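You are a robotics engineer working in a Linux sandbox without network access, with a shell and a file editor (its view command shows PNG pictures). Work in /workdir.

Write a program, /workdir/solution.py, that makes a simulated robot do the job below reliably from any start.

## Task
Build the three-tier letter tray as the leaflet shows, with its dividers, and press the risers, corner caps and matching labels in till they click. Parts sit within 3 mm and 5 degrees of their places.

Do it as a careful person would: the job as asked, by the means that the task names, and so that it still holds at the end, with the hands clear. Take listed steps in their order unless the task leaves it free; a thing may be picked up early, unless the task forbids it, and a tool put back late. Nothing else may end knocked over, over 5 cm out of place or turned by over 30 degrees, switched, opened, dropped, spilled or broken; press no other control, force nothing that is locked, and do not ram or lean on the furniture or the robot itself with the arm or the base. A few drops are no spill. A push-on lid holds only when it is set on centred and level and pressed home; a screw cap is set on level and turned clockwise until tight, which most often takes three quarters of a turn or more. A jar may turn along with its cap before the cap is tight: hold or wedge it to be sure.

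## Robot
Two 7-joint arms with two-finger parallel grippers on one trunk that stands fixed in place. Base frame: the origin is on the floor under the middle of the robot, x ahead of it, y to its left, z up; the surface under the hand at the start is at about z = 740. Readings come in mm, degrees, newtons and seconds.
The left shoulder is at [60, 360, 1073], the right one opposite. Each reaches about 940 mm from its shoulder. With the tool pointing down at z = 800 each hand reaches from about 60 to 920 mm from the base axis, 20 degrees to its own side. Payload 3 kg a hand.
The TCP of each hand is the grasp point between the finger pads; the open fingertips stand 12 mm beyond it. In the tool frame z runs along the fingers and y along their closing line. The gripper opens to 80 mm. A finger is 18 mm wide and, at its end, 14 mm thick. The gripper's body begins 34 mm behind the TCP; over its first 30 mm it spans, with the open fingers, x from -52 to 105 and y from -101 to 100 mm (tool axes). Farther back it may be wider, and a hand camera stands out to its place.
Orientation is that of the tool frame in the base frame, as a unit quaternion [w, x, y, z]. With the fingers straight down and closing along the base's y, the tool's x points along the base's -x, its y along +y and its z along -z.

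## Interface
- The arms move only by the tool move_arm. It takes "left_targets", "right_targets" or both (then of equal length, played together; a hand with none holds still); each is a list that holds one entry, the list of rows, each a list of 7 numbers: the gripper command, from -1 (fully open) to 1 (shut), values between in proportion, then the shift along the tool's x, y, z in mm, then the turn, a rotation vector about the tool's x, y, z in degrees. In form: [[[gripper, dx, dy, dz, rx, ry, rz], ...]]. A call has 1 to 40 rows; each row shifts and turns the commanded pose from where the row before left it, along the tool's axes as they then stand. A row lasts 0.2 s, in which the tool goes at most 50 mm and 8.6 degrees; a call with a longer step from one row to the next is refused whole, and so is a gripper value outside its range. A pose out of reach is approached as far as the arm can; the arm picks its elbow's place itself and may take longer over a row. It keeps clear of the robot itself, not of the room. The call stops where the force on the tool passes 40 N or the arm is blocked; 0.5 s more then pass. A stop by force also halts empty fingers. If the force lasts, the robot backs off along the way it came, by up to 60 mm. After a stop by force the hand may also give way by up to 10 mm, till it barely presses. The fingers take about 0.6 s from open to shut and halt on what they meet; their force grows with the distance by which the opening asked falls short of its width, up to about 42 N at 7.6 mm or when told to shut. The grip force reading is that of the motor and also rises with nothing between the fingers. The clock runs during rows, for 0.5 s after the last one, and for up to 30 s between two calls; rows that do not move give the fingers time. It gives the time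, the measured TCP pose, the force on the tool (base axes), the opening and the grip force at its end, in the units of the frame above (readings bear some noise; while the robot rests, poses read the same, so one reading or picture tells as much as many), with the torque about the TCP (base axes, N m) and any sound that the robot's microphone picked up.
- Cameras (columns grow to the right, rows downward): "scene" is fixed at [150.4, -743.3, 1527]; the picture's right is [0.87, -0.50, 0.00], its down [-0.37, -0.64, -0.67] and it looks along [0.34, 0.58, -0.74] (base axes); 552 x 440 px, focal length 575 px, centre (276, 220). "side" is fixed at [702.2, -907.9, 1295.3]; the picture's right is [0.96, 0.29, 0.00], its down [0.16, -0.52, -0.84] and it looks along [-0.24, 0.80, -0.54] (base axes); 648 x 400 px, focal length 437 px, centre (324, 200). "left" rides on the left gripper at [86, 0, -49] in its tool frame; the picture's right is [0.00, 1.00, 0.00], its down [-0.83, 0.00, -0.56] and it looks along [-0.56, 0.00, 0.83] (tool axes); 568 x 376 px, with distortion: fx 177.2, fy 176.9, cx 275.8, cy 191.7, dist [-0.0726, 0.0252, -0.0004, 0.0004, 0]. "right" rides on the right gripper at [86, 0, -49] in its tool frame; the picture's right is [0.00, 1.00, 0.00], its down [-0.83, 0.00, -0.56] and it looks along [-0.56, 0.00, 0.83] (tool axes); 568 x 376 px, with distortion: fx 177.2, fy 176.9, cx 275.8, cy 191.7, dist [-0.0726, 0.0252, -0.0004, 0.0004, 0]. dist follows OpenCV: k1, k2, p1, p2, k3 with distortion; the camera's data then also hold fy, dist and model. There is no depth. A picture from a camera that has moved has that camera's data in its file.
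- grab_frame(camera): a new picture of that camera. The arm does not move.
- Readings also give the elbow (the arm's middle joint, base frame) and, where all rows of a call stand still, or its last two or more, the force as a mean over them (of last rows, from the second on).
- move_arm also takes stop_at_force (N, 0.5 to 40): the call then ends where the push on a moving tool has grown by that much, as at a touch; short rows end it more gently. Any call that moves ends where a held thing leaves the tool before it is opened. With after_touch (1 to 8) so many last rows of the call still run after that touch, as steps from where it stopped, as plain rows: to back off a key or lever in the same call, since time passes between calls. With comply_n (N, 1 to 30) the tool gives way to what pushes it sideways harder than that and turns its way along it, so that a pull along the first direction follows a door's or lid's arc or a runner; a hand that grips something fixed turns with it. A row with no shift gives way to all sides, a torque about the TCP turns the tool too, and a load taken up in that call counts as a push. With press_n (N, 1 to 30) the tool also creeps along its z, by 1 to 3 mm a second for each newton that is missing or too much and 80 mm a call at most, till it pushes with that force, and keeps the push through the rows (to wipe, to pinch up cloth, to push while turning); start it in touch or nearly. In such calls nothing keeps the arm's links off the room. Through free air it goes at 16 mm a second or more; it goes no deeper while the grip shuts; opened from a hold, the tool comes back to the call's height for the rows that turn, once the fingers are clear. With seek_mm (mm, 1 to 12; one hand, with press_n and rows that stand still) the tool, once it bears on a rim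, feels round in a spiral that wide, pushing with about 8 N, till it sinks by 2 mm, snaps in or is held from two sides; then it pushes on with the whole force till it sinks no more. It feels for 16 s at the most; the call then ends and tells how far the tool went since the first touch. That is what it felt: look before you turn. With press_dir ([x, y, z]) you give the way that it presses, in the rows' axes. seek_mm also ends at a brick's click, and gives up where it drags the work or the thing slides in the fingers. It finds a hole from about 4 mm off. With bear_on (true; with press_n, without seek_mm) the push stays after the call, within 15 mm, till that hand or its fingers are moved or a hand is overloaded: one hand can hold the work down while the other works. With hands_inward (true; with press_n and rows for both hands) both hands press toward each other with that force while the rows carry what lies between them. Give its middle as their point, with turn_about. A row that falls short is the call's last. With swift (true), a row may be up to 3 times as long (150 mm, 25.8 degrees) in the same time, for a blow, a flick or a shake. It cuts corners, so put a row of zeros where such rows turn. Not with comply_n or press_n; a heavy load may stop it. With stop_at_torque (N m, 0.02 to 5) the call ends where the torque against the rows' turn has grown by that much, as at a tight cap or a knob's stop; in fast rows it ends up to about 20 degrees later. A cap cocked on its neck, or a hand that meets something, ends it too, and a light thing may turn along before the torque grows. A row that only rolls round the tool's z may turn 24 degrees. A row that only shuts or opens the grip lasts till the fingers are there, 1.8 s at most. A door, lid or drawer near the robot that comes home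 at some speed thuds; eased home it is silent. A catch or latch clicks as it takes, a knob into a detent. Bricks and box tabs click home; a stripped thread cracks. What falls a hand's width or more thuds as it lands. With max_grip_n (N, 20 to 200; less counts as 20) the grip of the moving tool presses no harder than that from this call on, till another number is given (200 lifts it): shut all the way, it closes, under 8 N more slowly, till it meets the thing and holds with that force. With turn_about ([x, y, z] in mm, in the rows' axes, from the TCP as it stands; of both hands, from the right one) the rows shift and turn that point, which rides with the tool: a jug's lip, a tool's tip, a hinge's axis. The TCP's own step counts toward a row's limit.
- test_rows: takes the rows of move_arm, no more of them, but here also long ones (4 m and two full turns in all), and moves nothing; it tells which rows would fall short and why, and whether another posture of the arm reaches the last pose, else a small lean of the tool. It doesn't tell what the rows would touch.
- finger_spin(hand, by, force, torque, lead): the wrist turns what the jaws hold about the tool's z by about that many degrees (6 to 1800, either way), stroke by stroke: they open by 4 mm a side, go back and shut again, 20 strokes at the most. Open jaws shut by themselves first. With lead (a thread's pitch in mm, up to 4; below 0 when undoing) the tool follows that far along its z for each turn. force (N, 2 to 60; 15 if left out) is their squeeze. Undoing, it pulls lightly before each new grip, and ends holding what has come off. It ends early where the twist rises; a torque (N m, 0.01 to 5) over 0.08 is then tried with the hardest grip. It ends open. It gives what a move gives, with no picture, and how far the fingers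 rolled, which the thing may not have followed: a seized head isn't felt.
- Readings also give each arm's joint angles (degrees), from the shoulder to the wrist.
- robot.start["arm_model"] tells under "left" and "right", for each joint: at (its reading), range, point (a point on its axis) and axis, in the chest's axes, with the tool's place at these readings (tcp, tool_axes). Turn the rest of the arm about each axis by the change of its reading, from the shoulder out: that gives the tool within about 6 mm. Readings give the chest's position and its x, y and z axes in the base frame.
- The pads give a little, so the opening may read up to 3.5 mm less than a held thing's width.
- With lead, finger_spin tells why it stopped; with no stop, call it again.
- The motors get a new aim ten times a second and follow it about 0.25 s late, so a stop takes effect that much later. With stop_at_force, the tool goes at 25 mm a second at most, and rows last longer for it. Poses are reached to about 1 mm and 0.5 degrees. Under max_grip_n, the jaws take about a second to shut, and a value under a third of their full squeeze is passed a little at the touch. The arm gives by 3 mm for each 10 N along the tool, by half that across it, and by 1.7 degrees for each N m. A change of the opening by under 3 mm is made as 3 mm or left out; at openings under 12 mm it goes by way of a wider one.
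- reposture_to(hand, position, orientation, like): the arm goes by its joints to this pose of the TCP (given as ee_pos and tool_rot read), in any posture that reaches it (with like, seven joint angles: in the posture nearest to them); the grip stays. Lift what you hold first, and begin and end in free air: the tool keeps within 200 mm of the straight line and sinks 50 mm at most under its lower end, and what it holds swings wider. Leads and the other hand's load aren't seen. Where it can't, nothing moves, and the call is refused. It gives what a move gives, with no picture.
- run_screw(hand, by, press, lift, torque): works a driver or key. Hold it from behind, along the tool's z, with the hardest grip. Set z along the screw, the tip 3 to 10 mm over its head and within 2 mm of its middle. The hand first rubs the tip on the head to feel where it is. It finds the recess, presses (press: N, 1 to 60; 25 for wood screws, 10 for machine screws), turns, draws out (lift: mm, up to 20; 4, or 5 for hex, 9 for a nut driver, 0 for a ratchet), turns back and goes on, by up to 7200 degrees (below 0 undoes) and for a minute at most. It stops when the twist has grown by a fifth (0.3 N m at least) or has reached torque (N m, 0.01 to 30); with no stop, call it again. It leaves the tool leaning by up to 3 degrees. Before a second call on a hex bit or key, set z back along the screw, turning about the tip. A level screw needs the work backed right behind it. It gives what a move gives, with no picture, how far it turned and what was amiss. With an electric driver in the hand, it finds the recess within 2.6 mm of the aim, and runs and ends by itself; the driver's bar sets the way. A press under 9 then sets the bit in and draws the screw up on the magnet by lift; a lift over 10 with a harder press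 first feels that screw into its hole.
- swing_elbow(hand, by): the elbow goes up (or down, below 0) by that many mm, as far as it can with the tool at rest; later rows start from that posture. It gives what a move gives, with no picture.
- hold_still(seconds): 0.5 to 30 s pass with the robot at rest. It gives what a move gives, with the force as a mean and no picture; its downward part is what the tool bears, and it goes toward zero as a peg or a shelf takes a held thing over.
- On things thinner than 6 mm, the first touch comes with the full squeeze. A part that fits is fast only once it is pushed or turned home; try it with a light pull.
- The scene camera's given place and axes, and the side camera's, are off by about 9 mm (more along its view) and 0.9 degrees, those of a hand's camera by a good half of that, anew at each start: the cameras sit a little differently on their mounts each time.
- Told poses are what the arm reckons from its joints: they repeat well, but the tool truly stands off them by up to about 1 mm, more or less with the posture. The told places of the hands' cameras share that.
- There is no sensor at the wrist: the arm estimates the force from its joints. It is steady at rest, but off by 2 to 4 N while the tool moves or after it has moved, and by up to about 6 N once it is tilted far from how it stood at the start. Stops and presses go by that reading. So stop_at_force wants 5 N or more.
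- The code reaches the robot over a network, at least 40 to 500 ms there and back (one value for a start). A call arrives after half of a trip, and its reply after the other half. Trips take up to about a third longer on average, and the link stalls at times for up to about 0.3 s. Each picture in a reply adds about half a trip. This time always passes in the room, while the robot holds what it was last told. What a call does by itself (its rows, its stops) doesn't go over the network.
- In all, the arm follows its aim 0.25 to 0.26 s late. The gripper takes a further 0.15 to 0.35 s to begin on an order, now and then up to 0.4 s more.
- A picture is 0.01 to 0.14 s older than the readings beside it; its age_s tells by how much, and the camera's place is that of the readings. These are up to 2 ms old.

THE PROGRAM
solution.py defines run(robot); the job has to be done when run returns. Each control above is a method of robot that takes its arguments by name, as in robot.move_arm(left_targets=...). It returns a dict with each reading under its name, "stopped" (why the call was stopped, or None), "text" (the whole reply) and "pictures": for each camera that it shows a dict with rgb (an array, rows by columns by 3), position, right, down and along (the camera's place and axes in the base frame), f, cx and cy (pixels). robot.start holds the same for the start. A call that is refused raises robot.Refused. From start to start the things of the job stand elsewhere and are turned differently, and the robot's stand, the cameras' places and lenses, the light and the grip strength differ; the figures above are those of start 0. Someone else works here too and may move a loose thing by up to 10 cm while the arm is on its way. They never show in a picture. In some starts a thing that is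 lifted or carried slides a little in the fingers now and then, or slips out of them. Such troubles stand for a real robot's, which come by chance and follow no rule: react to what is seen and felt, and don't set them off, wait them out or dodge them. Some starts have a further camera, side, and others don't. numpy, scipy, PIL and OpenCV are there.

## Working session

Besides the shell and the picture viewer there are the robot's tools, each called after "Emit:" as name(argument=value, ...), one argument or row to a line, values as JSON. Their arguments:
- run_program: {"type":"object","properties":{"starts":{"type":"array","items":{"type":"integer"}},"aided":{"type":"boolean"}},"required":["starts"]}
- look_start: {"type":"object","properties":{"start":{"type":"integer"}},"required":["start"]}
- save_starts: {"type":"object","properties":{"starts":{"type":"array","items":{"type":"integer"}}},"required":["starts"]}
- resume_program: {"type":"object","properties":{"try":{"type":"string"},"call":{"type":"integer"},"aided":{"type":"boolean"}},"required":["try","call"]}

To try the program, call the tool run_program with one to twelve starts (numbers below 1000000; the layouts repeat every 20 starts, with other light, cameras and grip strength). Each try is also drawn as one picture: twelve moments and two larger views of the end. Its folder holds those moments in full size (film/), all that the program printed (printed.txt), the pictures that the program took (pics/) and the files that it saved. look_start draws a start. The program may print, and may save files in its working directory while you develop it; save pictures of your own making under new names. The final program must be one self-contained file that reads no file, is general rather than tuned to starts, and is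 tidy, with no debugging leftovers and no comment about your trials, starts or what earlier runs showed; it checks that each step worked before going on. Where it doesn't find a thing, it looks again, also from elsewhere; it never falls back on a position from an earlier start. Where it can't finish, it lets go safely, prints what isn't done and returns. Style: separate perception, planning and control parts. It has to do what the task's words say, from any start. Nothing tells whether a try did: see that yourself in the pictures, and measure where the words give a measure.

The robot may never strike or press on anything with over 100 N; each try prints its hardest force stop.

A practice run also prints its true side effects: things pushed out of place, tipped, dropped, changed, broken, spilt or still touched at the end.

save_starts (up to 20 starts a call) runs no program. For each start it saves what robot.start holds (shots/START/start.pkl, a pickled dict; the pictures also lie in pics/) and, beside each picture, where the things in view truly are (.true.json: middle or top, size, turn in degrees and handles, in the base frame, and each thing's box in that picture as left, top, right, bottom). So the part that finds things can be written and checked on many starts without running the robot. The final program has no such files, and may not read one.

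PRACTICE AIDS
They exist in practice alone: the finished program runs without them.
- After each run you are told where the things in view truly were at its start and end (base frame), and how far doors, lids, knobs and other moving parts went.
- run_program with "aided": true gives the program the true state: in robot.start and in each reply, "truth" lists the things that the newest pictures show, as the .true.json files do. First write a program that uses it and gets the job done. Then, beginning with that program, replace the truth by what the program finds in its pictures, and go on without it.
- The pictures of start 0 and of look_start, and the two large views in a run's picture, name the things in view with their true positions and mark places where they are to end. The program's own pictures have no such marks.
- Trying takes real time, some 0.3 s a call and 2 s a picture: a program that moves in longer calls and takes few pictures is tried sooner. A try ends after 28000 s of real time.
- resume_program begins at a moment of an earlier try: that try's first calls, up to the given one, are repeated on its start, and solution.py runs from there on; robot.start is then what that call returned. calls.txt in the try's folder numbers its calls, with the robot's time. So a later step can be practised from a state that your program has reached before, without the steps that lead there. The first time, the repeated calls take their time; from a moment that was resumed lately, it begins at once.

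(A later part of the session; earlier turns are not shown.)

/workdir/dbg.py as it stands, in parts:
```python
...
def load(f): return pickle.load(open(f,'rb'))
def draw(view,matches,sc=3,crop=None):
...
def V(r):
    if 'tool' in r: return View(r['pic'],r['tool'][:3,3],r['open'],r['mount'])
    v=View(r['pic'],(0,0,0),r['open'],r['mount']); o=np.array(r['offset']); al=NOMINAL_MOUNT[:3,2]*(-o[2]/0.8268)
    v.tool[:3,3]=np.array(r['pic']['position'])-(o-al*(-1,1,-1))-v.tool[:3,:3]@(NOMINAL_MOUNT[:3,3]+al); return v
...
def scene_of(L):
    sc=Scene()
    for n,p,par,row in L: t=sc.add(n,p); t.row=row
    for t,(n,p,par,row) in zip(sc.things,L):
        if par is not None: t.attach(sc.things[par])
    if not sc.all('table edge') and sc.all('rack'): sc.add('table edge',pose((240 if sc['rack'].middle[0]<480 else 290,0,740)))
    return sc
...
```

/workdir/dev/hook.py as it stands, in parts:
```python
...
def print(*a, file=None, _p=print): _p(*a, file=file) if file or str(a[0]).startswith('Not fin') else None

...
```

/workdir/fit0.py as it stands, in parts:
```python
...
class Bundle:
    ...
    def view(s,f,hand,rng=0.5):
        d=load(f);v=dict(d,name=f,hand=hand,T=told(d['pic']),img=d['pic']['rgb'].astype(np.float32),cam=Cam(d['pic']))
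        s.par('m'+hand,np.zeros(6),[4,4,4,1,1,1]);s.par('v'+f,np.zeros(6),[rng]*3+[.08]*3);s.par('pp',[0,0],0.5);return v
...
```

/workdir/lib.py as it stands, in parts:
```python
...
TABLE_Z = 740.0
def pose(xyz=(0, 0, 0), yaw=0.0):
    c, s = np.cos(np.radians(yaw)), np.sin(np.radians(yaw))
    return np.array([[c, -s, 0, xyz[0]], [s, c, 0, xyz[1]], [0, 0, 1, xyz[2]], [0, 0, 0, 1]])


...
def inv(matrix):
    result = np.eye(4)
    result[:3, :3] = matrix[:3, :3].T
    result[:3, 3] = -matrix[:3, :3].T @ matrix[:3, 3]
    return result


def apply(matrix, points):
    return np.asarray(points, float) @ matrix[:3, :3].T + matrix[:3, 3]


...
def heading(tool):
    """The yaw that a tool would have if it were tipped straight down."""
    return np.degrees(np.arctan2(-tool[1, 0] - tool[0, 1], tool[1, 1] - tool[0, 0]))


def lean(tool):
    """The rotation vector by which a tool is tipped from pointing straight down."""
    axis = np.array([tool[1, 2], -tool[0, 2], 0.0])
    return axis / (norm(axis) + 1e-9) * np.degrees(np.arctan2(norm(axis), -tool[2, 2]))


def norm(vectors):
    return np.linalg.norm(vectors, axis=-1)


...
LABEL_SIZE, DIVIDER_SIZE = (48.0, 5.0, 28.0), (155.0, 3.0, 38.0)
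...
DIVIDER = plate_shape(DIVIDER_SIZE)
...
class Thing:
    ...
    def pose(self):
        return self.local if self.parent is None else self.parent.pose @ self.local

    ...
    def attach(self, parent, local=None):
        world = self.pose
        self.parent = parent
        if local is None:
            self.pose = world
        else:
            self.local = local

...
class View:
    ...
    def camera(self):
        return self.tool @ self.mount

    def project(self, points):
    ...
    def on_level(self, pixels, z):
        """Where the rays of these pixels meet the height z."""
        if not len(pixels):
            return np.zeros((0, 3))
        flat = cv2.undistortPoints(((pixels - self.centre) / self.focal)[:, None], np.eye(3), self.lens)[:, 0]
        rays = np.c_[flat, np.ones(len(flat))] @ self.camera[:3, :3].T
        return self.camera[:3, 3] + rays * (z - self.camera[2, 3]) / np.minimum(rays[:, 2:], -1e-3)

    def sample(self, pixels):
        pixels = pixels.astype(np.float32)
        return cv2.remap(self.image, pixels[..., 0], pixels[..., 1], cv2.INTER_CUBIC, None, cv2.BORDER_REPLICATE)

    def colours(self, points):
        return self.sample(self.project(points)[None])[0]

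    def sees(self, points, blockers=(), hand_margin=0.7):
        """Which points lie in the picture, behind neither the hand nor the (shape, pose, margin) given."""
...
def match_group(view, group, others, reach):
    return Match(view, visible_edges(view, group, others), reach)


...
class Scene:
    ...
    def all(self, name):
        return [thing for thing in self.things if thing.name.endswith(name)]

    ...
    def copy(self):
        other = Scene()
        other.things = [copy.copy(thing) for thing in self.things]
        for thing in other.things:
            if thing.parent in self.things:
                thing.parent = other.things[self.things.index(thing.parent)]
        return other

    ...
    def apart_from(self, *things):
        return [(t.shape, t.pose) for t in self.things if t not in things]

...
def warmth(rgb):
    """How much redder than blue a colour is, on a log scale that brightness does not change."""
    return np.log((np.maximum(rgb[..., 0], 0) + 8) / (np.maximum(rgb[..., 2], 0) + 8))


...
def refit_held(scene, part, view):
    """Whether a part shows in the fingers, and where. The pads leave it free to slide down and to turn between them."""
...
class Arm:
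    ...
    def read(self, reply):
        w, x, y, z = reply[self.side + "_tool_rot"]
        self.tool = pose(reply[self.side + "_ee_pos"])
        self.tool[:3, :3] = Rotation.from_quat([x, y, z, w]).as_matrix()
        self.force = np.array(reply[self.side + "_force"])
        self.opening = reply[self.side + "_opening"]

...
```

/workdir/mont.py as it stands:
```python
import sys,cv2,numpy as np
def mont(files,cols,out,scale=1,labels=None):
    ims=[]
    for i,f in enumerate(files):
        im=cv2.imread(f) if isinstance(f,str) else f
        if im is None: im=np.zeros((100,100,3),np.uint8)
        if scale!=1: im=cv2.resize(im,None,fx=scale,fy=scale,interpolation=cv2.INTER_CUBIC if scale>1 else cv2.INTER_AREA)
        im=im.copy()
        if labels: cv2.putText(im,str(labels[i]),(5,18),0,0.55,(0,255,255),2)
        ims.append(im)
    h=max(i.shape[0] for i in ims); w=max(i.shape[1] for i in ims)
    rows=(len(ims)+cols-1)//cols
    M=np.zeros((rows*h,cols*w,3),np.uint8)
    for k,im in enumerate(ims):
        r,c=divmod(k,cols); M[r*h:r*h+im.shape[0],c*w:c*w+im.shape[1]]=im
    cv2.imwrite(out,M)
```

```bash
cd /workdir && cat > t102.py <<'E'
from dbg import *
data=load('div.pkl')
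print(len(data), [len(s) for s in data])
rows=[]
for seq in data:
    d,c,r,t=seq[0]
    sc=scene_of(r['scene']); v=V(r)
    part=min(sc.all('divider'),key=lambda p:norm(p.middle-v.tool[:3,3]))
    class A: pose=v.tool
    part.attach(A); l0=part.local.copy(); refit_held(sc,part,v)
    tr=min((x for x in r['truth'] if 'divider' in x['name']),key=lambda x:norm(x['centre']-part.middle))
    H=pose(yaw=heading(v.tool))[:3,:3].T
    ex=part.pose[:3,0]*np.sign(part.local[0,0])
    rows.append((d[5:],c,len(seq),(H@(part.middle-tr['centre'])).round(1),round(np.degrees(np.arcsin(ex[2])),1),tr['tilt'],apply(l0,DIVIDER.middle).round(1),apply(inv(v.tool),tr['centre']).round(1),round(norm(lean(v.tool))),t and round(t)))
for r in rows[::2]: print(*r)
print(tr)
E
OMP_NUM_THREADS=1 python3 t102.py
```

```text
103 [1, 1, 1, 5, 1, 1, 1, 1, 1, 1, 1, 1, 1, 1, 1, 1, 1, 1, 1, 1, 1, 1, 1, 1, 1, 1, 1, 1, 1, 1, 1, 1, 1, 1, 1, 1, 1, 1, 1, 1, 1, 1, 1, 1, 3, 1, 1, 1, 1, 1, 2, 1, 3, 1, 2, 1, 7, 3, 2, 1, 1, 1, 1, 1, 1, 1, 15, 1, 1, 1, 1, 1, 1, 1, 1, 1, 1, 1, 1, 1, 1, 1, 1, 2, 2, 3, 2, 1, 1, 1, 1, 1, 1, 1, 1, 1, 12, 1, 1, 1, 1, 1, 1]
031_start320 805 1 [ 0.1  0.5 -0.9] 0.6 0 [ 0.2  0.  17.9] [-0.2 -0.5 18.5] 0 24
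031_start322 762 1 [-0.5 -0.3 -0.2] 0.2 0 [-0.2 -0.  17.3] [-0.5  0.3 17.5] 0 0
031_start324 1005 1 [-0.  -0.4 -1.5] -0.0 0 [-0.2 -0.  17.8] [-0.1  0.4 16.8] 0 21
031_start333 1735 1 [ 0.2 -0.6 -2.7] -0.2 0 [ 0.5 -0.  18.4] [ 0.5  0.6 17.8] 0 -2
031_start336 1229 1 [ 0.5 -0.1 -1.2] 0.6 0 [-0.1 -0.  17.3] [ 0.1  0.  16.9] 0 0
031_start339 1153 1 [-0.6  0.4  1.3] 1.0 180 [-0.4 -0.  16.6] [-0.4 -0.4 21.7] 0 1
032_start400 575 1 [-1.1 -0.  -0.9] 0.3 0 [ 0.1 -0.  17.8] [-1.3  0.  16.9] 1 0
032_start402 640 1 [ 0.6  0.4 -1.3] -0.8 0 [ 0.3  0.  18.1] [-0.2 -0.4 18.1] 0 -1
032_start404 688 1 [ 0.3 -0.2 -1.5] 0.6 0 [-0.1  0.  18.3] [ 0.8  0.2 18.2] 0 -1
032_start406 905 1 [ 0.7  0.  -1.9] -1.2 0 [-0.3 -0.  17.3] [-0.9 -0.1 17.7] 0 22
032_start407 561 1 [-0.8 -0.7 -1.2] 0.5 0 [ 0.3 -0.  17.7] [-0.8  0.7 17.9] 0 -1
032_start409 638 1 [ 0.2  0.7 -0.4] -0.0 0 [ 0.1 -0.  17.3] [ 0.  -0.7 19.5] 0 0
032_start411 574 1 [ 0.1  0.4 -2.1] 0.7 0 [-25.1   0.1  17.5] [-25.4  -0.3  17.1] 0 -1
032_start413 585 1 [ 0.4 -0.6 -0.9] -1.0 0 [ 0.3 -0.  17.2] [-0.2  0.6 17.7] 0 -1
032_start414 616 1 [-1.3  0.3 -0.4] -0.1 0 [24.6 -0.  17.5] [23.8 -0.3 17.8] 0 0
032_start416 561 1 [-0.1  0.3  0.1] 0.6 0 [ 0.3 -0.  17.4] [-0.  -0.4 17.2] 0 1
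032_start417 611 1 [-0.2 -0.3 -2.3] -0.5 0 [ 0.2 -0.  18. ] [-0.3  0.2 18.5] 0 -2
032_start419 623 1 [ 0.5  0.1 -0.4] -0.1 0 [-0.   0.  17.5] [ 0.1 -0.  18. ] 0 0
033_start421 647 1 [ 0.2  0.4 -0.4] -0.6 0 [ 0.4 -0.  17.6] [ 0.2 -0.4 17.4] 0 24
033_start425 594 1 [-0.  -0.3 -1.2] -0.3 0 [-0.4 -0.  16.9] [-0.6  0.3 16.7] 0 -1
033_start428 722 1 [ 0.3 -0.5 -0.1] -0.2 0 [-0.  -0.  18.3] [-0.   0.5 18.5] 0 0
033_start430 621 1 [-0.9  0.7 -1.2] -0.0 0 [ 0.3  0.  17.9] [-0.4 -0.6 18.1] 0 22
033_start432 582 3 [ 1.8 -0.3  1.6] -4.3 0 [-25.1  -0.   17.3] [-26.1   0.3  17.3] 1 23
033_start435 1140 1 [-0.4  0.6 -1.7] -0.1 0 [-25.    0.1  17.7] [-25.8  -0.5  17. ] 0 -1
033_start438 595 1 [-1.2 -0.4 -1.2] -0.1 0 [-0.2 -0.  17.4] [-1.7  0.3 17.1] 0 0
033_start444 588 2 [ 0.5  0.6 -1.3] -0.6 0 [-0.2  0.  18.4] [-1.  -0.6 18.3] 0 25
033_start446 702 3 [ 0.6 -0.3 -2.5] -0.8 0 [-0.1  0.  18.4] [-0.8  0.3 17.7] 0 23
033_start452 587 2 [ 0.1 -0.5 -0.7] -0.6 0 [-25.3  -0.   17.3] [-25.7   0.6  17.3] 0 23
033_start455 661 7 [ 0.1 -0.5 -2.5] -1.6 1 [-0.   0.  17.6] [-1.2  0.5 17.2] 0 19
034_start423 863 2 [ 1.4  0.2 -2. ] -1.3 0 [-0.  -0.  17.5] [ 0.  -0.3 17.7] 0 22
034_start452 688 1 [-0.2 -0.5 -0.9] 0.6 0 [ 0.4 -0.  16.8] [ 0.2  0.5 17.6] 0 -1
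034_start460 582 1 [ 0.9  0.4 -1.6] 0.4 0 [ 0.3 -0.  17.4] [ 0.7 -0.4 17.2] 0 -1
034_start462 637 1 [-0.6  0.6  0.2] -2.1 0 [ 0.1 -0.  17.4] [-1.2 -0.6 17.6] 0 2
034_start463 663 15 [ 0.7 -0.  -1. ] -0.1 0 [ 0.  -0.  17.9] [-0.8 -0.  18.4] 0 24
034_start464 567 1 [ 0.3 -0.3  0.2] -0.2 0 [-0.   0.  17.6] [-0.   0.3 17.9] 0 1
034_start465 564 1 [-0.1 -0.3 -0.2] -0.1 0 [ 0.1 -0.  16.7] [-0.3  0.2 16.8] 0 0
034_start466 598 1 [-0.1 -0.  -0.5] -0.5 0 [ 0.  -0.  18.3] [-0.2  0.  18.3] 0 0
034_start467 597 1 [ 0.4 -0.9 -1.4] 0.7 0 [-0.2 -0.  16.6] [-0.   0.9 16.8] 0 -1
034_start468 744 1 [-0.4  0.1  0.1] -0.1 0 [-0.2  0.  18.1] [-0.3 -0.1 18. ] 1 1
034_start469 591 1 [-0.9  0.1 -0.6] 0.2 0 [-0.2  0.  17.3] [-1.2 -0.1 17.3] 1 0
035_start461 630 1 [ 0.   0.3 -1. ] -0.7 0 [-0.1 -0.  17.9] [-0.5 -0.3 17.8] 0 -1
035_start470 590 1 [-0.2 -0.2 -2.1] 0.7 0 [ 0.2 -0.  17.2] [ 0.   0.2 17.5] 0 -1
035_start471 546 2 [-0.6 -0.1 -0.9] -0.3 0 [ 0.4 -0.  17.2] [-0.5  0.1 17.3] 0 21
035_start472 557 2 [ 1.2  0.  -1.8] -1.7 1 [ 0.2 -0.  17. ] [ 0.  -0.  17.7] 1 22
035_start473 564 1 [ 0.4 -0.5 -0.4] -0.2 0 [ 0.4  0.  16.7] [ 0.6  0.5 16.3] 0 0
035_start474 563 1 [ 0.1  0.4 -1. ] -0.2 0 [-0.   0.  17.8] [-0.5 -0.4 17.3] 0 0
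035_start475 616 1 [-0.   0.6  0.5] 0.5 0 [-0.3  0.  17.5] [-0.5 -0.5 17.6] 0 1
035_start476 578 1 [ 0.1 -0.  -0. ] -0.2 0 [-0.  -0.  17.7] [-0.3  0.  21.4] 0 0
035_start478 567 12 [-4.7  0.7  1.5] -0.2 1 [ 0.1  0.  17.2] [-1.6 -0.6 23. ] 0 23
035_start478 882 1 [-0.2 -0.2 -0.6] -0.4 0 [-24.8  -0.1  18.2] [-25.5   0.1  18. ] 0 0
035_start479 756 1 [-0.9 -0.3 -0.8] 0.3 0 [ 0.3  0.  17.4] [-1.2  0.2 17.7] 0 0
035_start480 648 1 [-0.7  0.1 -1.4] -0.8 0 [-0.1 -0.  17.4] [-1.3 -0.1 17.4] 0 -1
{'name': 'tray divider', 'centre': [583.0, -12.0, 966.0], 'size': [155.0, 3.0, 38.0], 'yaw': 89.0, 'tilt': 0, 'foot_top_z': [947.0, 985.0]}
```

```bash
cd /workdir && sed -n 248,372p src/10_geometry.py
```

```text
# A tray's origin is under the middle of its floor, and its label pocket is at -y.
TRAY_HEIGHT, TRAY_FLOOR, TEAL_FEET = 30.0, 2.5, 2.0
WALL_X, WALL_Y, WALL = 79.6, 109.3, 2.7
CORNERS = [(-88.0, -98.0), (88.0, -98.0), (-88.0, 98.0), (88.0, 98.0)]
POCKET_Y, POCKET_TOP, POCKET_FLOOR = -115.6, 13.8, 6.0
SLOT_YS, SLOT_FLOOR, RIB_TOP = (-30.1, 39.9), 3.8, 27.0
RISER_PIN, RISER_BODY, RISER_TOP = 8.0, 42.0, 53.8
CAP_PIN, CAP_HEAD = 7.5, 11.5
LABEL_SIZE, DIVIDER_SIZE = (48.0, 5.0, 28.0), (155.0, 3.0, 38.0)
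RACK_SIZE, RACK_ROW, RACK_DEPTH = (330.0, 90.0, 14.0), 27.0, 8.0
RACK_HOLES, RACK_LABELS, RACK_DIVIDER = (-125.0, -75.0, -25.0, 25.0, 75.0, 125.0), (-128.0, -49.0), 78.0
LEAFLET_SIZE, LEAFLET_LEAN = (425.0, 300.0), 30.0


def tray_shape(ribbed=False):
    top, half = TRAY_HEIGHT, WALL / 2
    width, length = WALL_X + half, WALL_Y + half
    boxes = [[(-width, width), (-length, length), (0, TRAY_FLOOR)],
             [(-width, width), (WALL_Y - half, length), (0, top)],
             [(-width, width), (-length - 1, half - WALL_Y), (0, POCKET_TOP)],
             [(-29, 29), (-122, -length), (0, POCKET_TOP)]]
    edges = outline((-24.4, 24.4), (POCKET_Y - 2.8, POCKET_Y + 2.8), POCKET_TOP, inside_dark=True)
    edges += strip((-76, WALL_Y, top), (76, WALL_Y, top), (0, WALL, 0), step=4, weight=0.4)
    edges.append(Edges.line((-26, -121.1, POCKET_TOP), (26, -121.1, POCKET_TOP), 3, weight=0.4))
    for s in (-1, 1):
        edges += strip((s * 31, -WALL_Y, POCKET_TOP), (s * 76, -WALL_Y, POCKET_TOP), (0, WALL, 0), step=4, weight=0.4)
        boxes.append([(s * (WALL_X - half), s * width), (-length, length), (0, top)])
        edges += strip((s * WALL_X, -88, top), (s * WALL_X, 88, top), (WALL, 0, 0), step=4, weight=0.4)
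        for y, side in itertools.product(SLOT_YS * ribbed, (-1, 1)):
            boxes.append([(s * 72.3, s * WALL_X), (y + side * 2.1, y + side * 4.65), (0, RIB_TOP)])
            edges += strip((s * 73, y + side * 3.4, RIB_TOP), (s * 77.5, y + side * 3.4, RIB_TOP), (0, 2.5, 0), step=0.5)
    for x, y in CORNERS:
        outward = 0 if x > 0 else 180
        edges.append(Edges.ring((x, y, top), 4.05, hole=True, step=0.8))
        edges.append(Edges.ring((x, y, top), 9.0, (outward - 120, outward + 120)))
    return Shape(boxes, [(x, y, 0, top, 9, 9) for x, y in CORNERS], edges)


def with_underside(tray):
    """A tray with those edges as well that show when it lies on its side."""
    x, y = WALL_X + WALL / 2, WALL_Y + WALL / 2
    edges = outline((-x, x), (-y, y), 0, step=4) + outline((WALL - x, x - WALL), (WALL - y, y - WALL), TRAY_FLOOR, step=8, weight=0.5)
    for corner in CORNERS:
        edges.append(Edges.ring((*corner, 0), 9.0, np.array([-120, 120]) + 180 * (corner[0] < 0), step=2))
        edges.append(Edges.line((np.sign(corner[0]) * x, np.sign(corner[1]) * y, 1), (np.sign(corner[0]) * x, np.sign(corner[1]) * y, 29), 3))
    return Shape(tray.boxes, tray.cones, [tray.edges, *edges])


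def plate_shape(size, panel=()):
    """A label or divider standing on its lower edge, with its length along x. panel is drawn on both faces."""
    x, y, top = size[0] / 2, size[1] / 2, size[2]
    edges = [edge.moved(twist([0, s * y, 0, 90, 0, 0])) for edge in panel for s in (-1, 1)]
    for z in (0, top):
        edges += strip((1 - x, 0, z), (x - 1, 0, z), (0, 2 * y, 0))
        edges += [Edges.line((s * x, 0.5 - y, z), (s * x, y - 0.5, z), step=0.5) for s in (-1, 1)]
    for s in (-1, 1):
        edges += strip((s * x, 0, 1), (s * x, 0, top - 1), (0, 2 * y, 0), step=1.0)
    return Shape([[(-x, x), (-y, y), (0, top)]], edges=edges)


def rack_shape():
    """The dark block that the small parts stand in; its origin is in the middle of its top."""
    x, y = RACK_SIZE[0] / 2, RACK_SIZE[1] / 2
    edges = outline((-x, x), (-y, y), 0, step=3) + outline((-x, x), (-y, y), -RACK_SIZE[2], True, step=3, weight=0.5)
    return Shape([[(-x, x), (-y, y), (-RACK_SIZE[2], 0)]], edges=edges)


def leaflet_shape():
    """The board on its stand, with z up the board from the middle of its lower edge and x into it."""
    y, top = LEAFLET_SIZE[0] / 2, LEAFLET_SIZE[1]
    edges = [Edges.line((0, -y, 1), (0, y, 1), 5, dark=(0, 0, -1))]
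    edges += [Edges.line((0, s * y, 0), (0, s * y, top), 5, dark=(0, s, 0)) for s in (-1, 1)]
    return Shape([[(0, 40), (-y, y), (0, top)]], edges=edges)


# The hand, in the tool's frame.
PAD_X, PAD_TOP, PAD_TIP, PAD_THICKNESS, FINGER_TIP = 9.64, -4.5, 9.7, 9.2, 12.0
PINCH = pose((0, 0, 4))         # what a part turns about between the pads
PALM = Shape([[(-24, 24), (-101, 101), (-112, -34)]])
HAND = Shape([PALM.boxes[0], [(-52, -24), (-17, 17), (-81, -42)], [(66, 113), (-22, 22), (-85, -36)],
              [(24, 75), (-6, 6), (-98, -64)], [(0, 68), (0, 90), (-160, -110)]], [(0, 0, -300, -108, 46, 46)])
WRIST = Shape([[(-46, 140), (-60, 50), (-295, -155)], [(55, 121), (0, 132), (-262, -153)],     # x is toward the shoulder
               [(33, 143), (0, 132), (-250, -166)]])


@functools.lru_cache(maxsize=None)
def fingers(opening):
    """Both fingers at this opening. Their edges are those of the pads."""
    boxes, edges = [], []
    for s in (-1, 1):
        for x, (y0, y1), zs in ((9.6, (0, 14.5), (-6, FINGER_TIP)), (10, (8, 20), (-13, -6)),
                                (11, (12, 26), (-22, -13)), (12, (10, 26.5), (-34, -22))):
            boxes.append([(-x, x), (s * (opening / 2 + y0), s * (opening / 2 + y1)), zs])
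        inner, outer = s * (opening / 2 + 1.5), s * (opening / 2 + PAD_THICKNESS)
        edges += [Edges.line((PAD_X, inner, PAD_TIP), (PAD_X, outer - s, PAD_TIP), 0.7, dark=(0, 0, -1)),
                  Edges.line((-PAD_X, inner, PAD_TOP), (-PAD_X, outer - s, PAD_TOP), 0.7, dark=(1, 0, 0)),
                  Edges.line((PAD_X, outer, PAD_TOP + 1), (PAD_X, outer, PAD_TIP - 1), 1.0, dark=(0, -s, 0)),
                  Edges.line((PAD_X - 2, outer, PAD_TOP), (1 - PAD_X, outer, PAD_TOP), 1.5, dark=(0, -s, 0))]
    return Shape(boxes, edges=edges)


TRAY, RIBBED_TRAY = tray_shape(), tray_shape(ribbed=True)
TOPPLED_TRAY = with_underside(TRAY)
RACK, LEAFLET = rack_shape(), leaflet_shape()
TABLE_EDGE = Shape([[(0, 2), (-600, 600), (-4, -2)]], edges=[Edges.line((0, -600, 0), (0, 600, 0))])
HOLE = Shape(cones=[(0, 0, -RACK_DEPTH, -1, 4, 4)], edges=[Edges.ring((0, 0, 0), 4.1, hole=True, step=0.8)])
# A riser's or a cap's origin is in the middle of the shoulder over its lower pin.
RISER = Turned((-RISER_PIN, 2.8), (2 - RISER_PIN, 3.9), (0, 3.9), (0, 7), (RISER_BODY, 7), (RISER_BODY, 3.7),
               (RISER_TOP - 5, 3.7), (RISER_TOP, 1.5))
CAP = Turned((-CAP_PIN, 2.7), (1.5 - CAP_PIN, 3.55), (0, 3.55), (0, 9), (CAP_HEAD - 2.5, 9), (CAP_HEAD - 0.7, 8.3),
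             (CAP_HEAD, 6.5))
CAP_RESTS = (0, 50, 90, 180)            # its tilt on its pin, on pin and rim, on its side, on its head
LABEL = plate_shape(LABEL_SIZE, outline((-20.3, 20.3), (10.5, 24.9), 0, weight=0.4))
DIVIDER = plate_shape(DIVIDER_SIZE)
TRAYS = (TRAY, RIBBED_TRAY)


def lowest(shape, where):
    return apply(where, shape.hull)[:, 2].min()


def end_for_end(shape, where):
    """The pose of a riser, label or divider that fills the same space the other way up."""
```

```bash
cd /workdir && cat > t103.py <<'E'
from dbg import *
data=load('div.pkl')
ims=[]
for seq in data[::5][:20]:
    d,c,r,t=seq[0]
    sc=scene_of(r['scene']); v=V(r)
    part=min(sc.all('divider'),key=lambda p:norm(p.middle-v.tool[:3,3]))
    x=int(v.project(part.middle)[0])
    m=match_group(v,[(DIVIDER,part.pose)],sc.apart_from(part),1.5)
    ims.append(draw(v,[],3,(x-14,75,x+14,370)))
cv2.imwrite('v/a.png',np.hstack(ims))
E
OMP_NUM_THREADS=1 python3 t103.py
```

```text
(no output)
```

View /workdir/v/a.png

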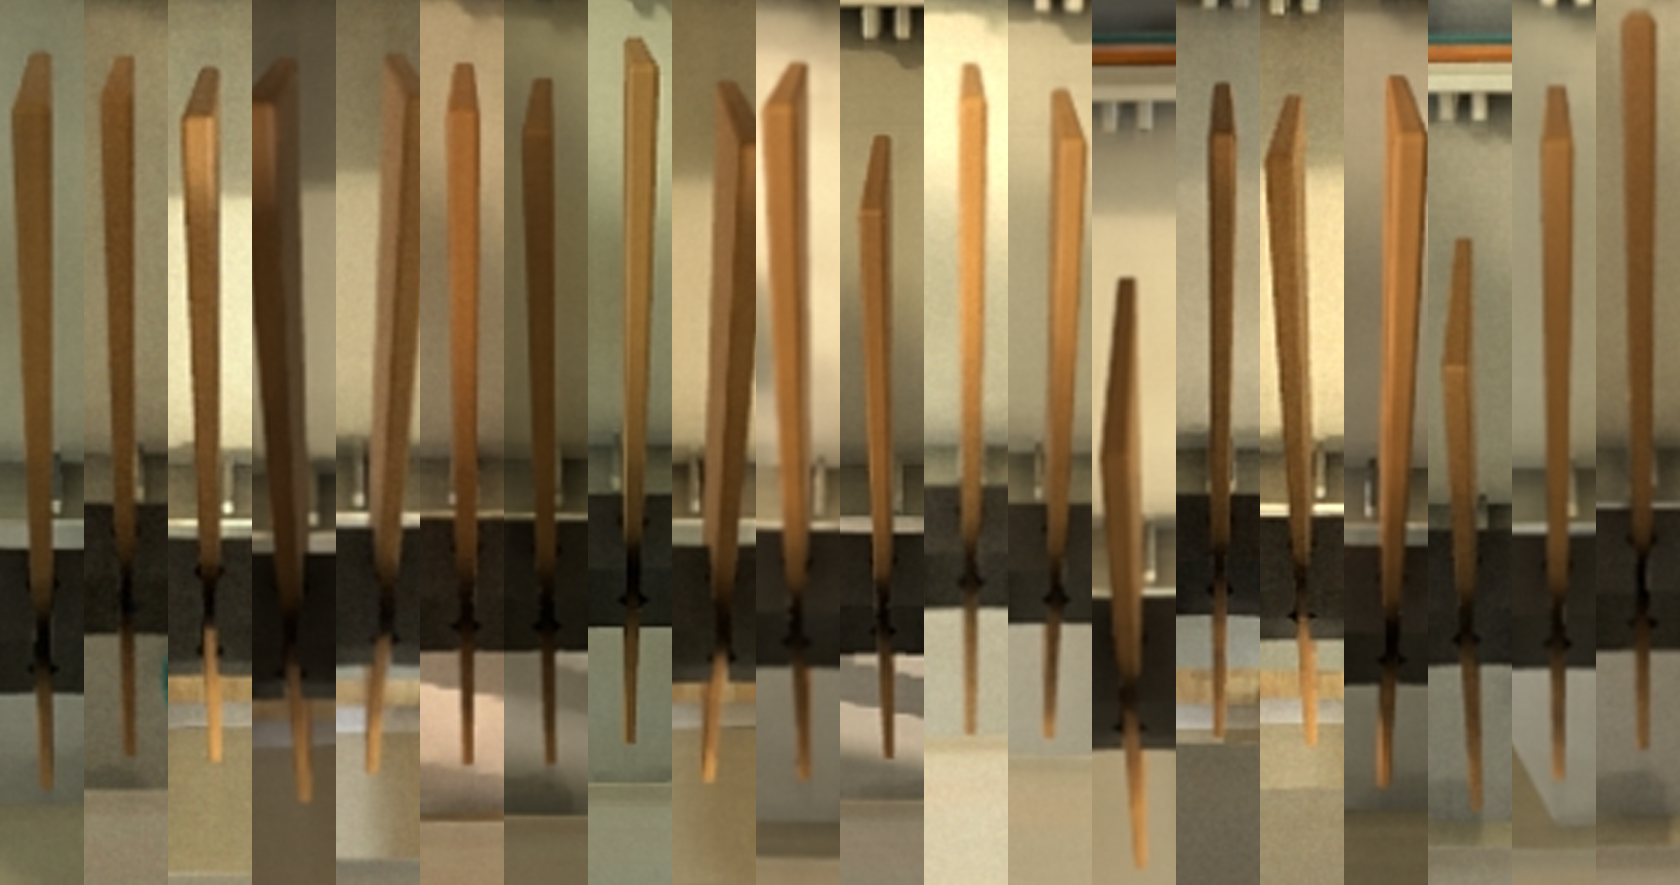

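```bash
cd /workdir && cat > t104.py <<'E'
from dbg import *
import sys
X,Y,Z=DIVIDER_SIZE[0]/2,DIVIDER_SIZE[1]/2,DIVIDER_SIZE[2]
def outer_corners(where,view):
    eye=apply(inv(where),view.camera[:3,3])
    corners=np.array([(x,0,z) for x in (-X,X) for z in (0,Z)])
    rows=view.project(apply(where,corners))[:,1]
    return corners[[rows.argmin(),rows.argmax()]]
def end_offsets(where,view,reach=30):
    corners=outer_corners(where,view); out=[]
    pixels=view.project(apply(where,corners))
    for corner,pixel,side,wide in zip(corners,pixels,(-1,1),(11,6)):
        inward=view.project(apply(where,corner*(0.9,1,1)))-pixel
        along=np.array([inward[0]/inward[1],1])*side
        steps=np.arange(-reach,reach+.1,0.5)
        line=pixel+steps[:,None]*along
        c=np.log(np.maximum(view.sample(line[None]+np.array([(-wide,0),(-.7,0),(.7,0),(wide,0)])[:,None]),0)+10)
        mid=c[1:3].mean(0)
        s=np.minimum(norm(mid-c[0]),norm(mid-c[3]))
        thr=0.4*np.percentile(s,80)
        vote=np.clip(s/thr-1,-1,1)*view.sees(view.on_level(line,TABLE_Z))
        k=np.argmax(np.cumsum(vote)); out.append(pixel[1]+side*steps[k])
    return corners,np.array(out)
if __name__=='__main__':
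  data=load('div.pkl'); ims=[]
  sel=[s[0] for s in data[::6]]+[x for s in data if len(s)>6 for x in s[1::2]]
  for d,c,r,t in sel:
    sc=scene_of(r['scene']); v=V(r)
    part=min(sc.all('divider'),key=lambda p:norm(p.middle-v.tool[:3,3]))
    corners,rows=end_offsets(part.pose,v)
    px=v.project(apply(part.pose,corners)); col=[]
    for p,row in zip(px,rows):
        x,y=int(p[0]),int(min(p[1],340)); im=draw(v,[],4,(x-12,y-35,x+12,y+35))
        for yy,cc in ((p[1],(255,0,0)),(row,(0,255,0))):
            q=int((yy+.5-(y-35))*4); cv2.line(im,(0,q),(20,q),cc,1); cv2.line(im,(76,q),(96,q),cc,1)
        col.append(im)
    ims.append(np.vstack(col))
  n=(len(ims)+1)//2; ims+=[ims[0]*0]*(2*n-len(ims))
  cv2.imwrite('v/a.png',np.vstack([np.hstack(ims[:n]),np.hstack(ims[n:])]))
E
OMP_NUM_THREADS=1 python3 t104.py
```

```text
(no output)
```

View /workdir/v/a.png

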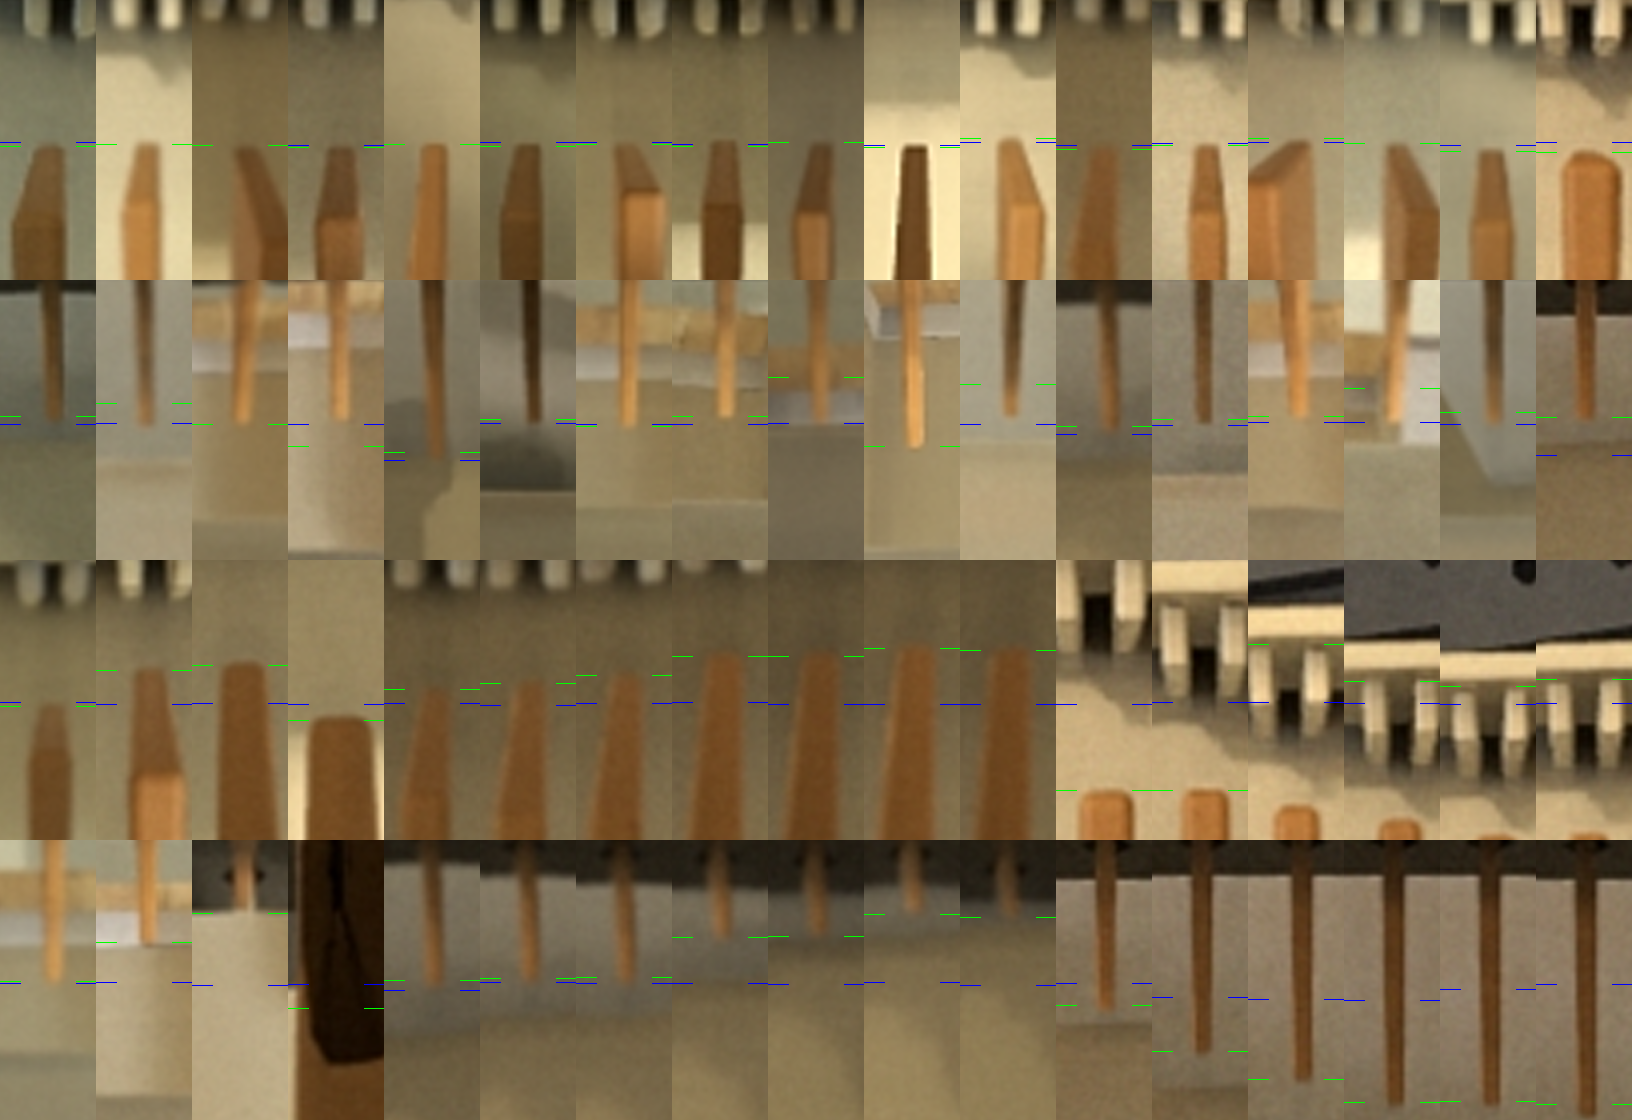

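```bash
cd /workdir && python3 - <<'E'
s=open('t104.py').read()
a=s.index("        c=np.log(np.max"); b=s.index("        k=np.argmax")
s=s[:a]+'''        left,middle,right=warmth(view.sample(line[None]+np.array([(-wide,0),(0,0),(wide,0)])[:,None]))
        beside=np.minimum(np.maximum(left,right),brown)
        vote=np.clip(middle-beside-0.35*(brown-beside),-0.15,0.15)*view.sees(view.on_level(line,TABLE_Z))
'''+s[b:]
s=s.replace("    for corner,pixel,side,wide","    brown=np.median(warmth(view.colours(apply(where,[(x,0,Z) for x in range(-60,61,10)]))))\n    for corner,pixel,side,wide").replace("(11,6)","(11,5)").replace("reach=30","reach=36")
open('t104.py','w').write(s)
E
OMP_NUM_THREADS=1 python3 t104.py
```

```text
(no output)
```

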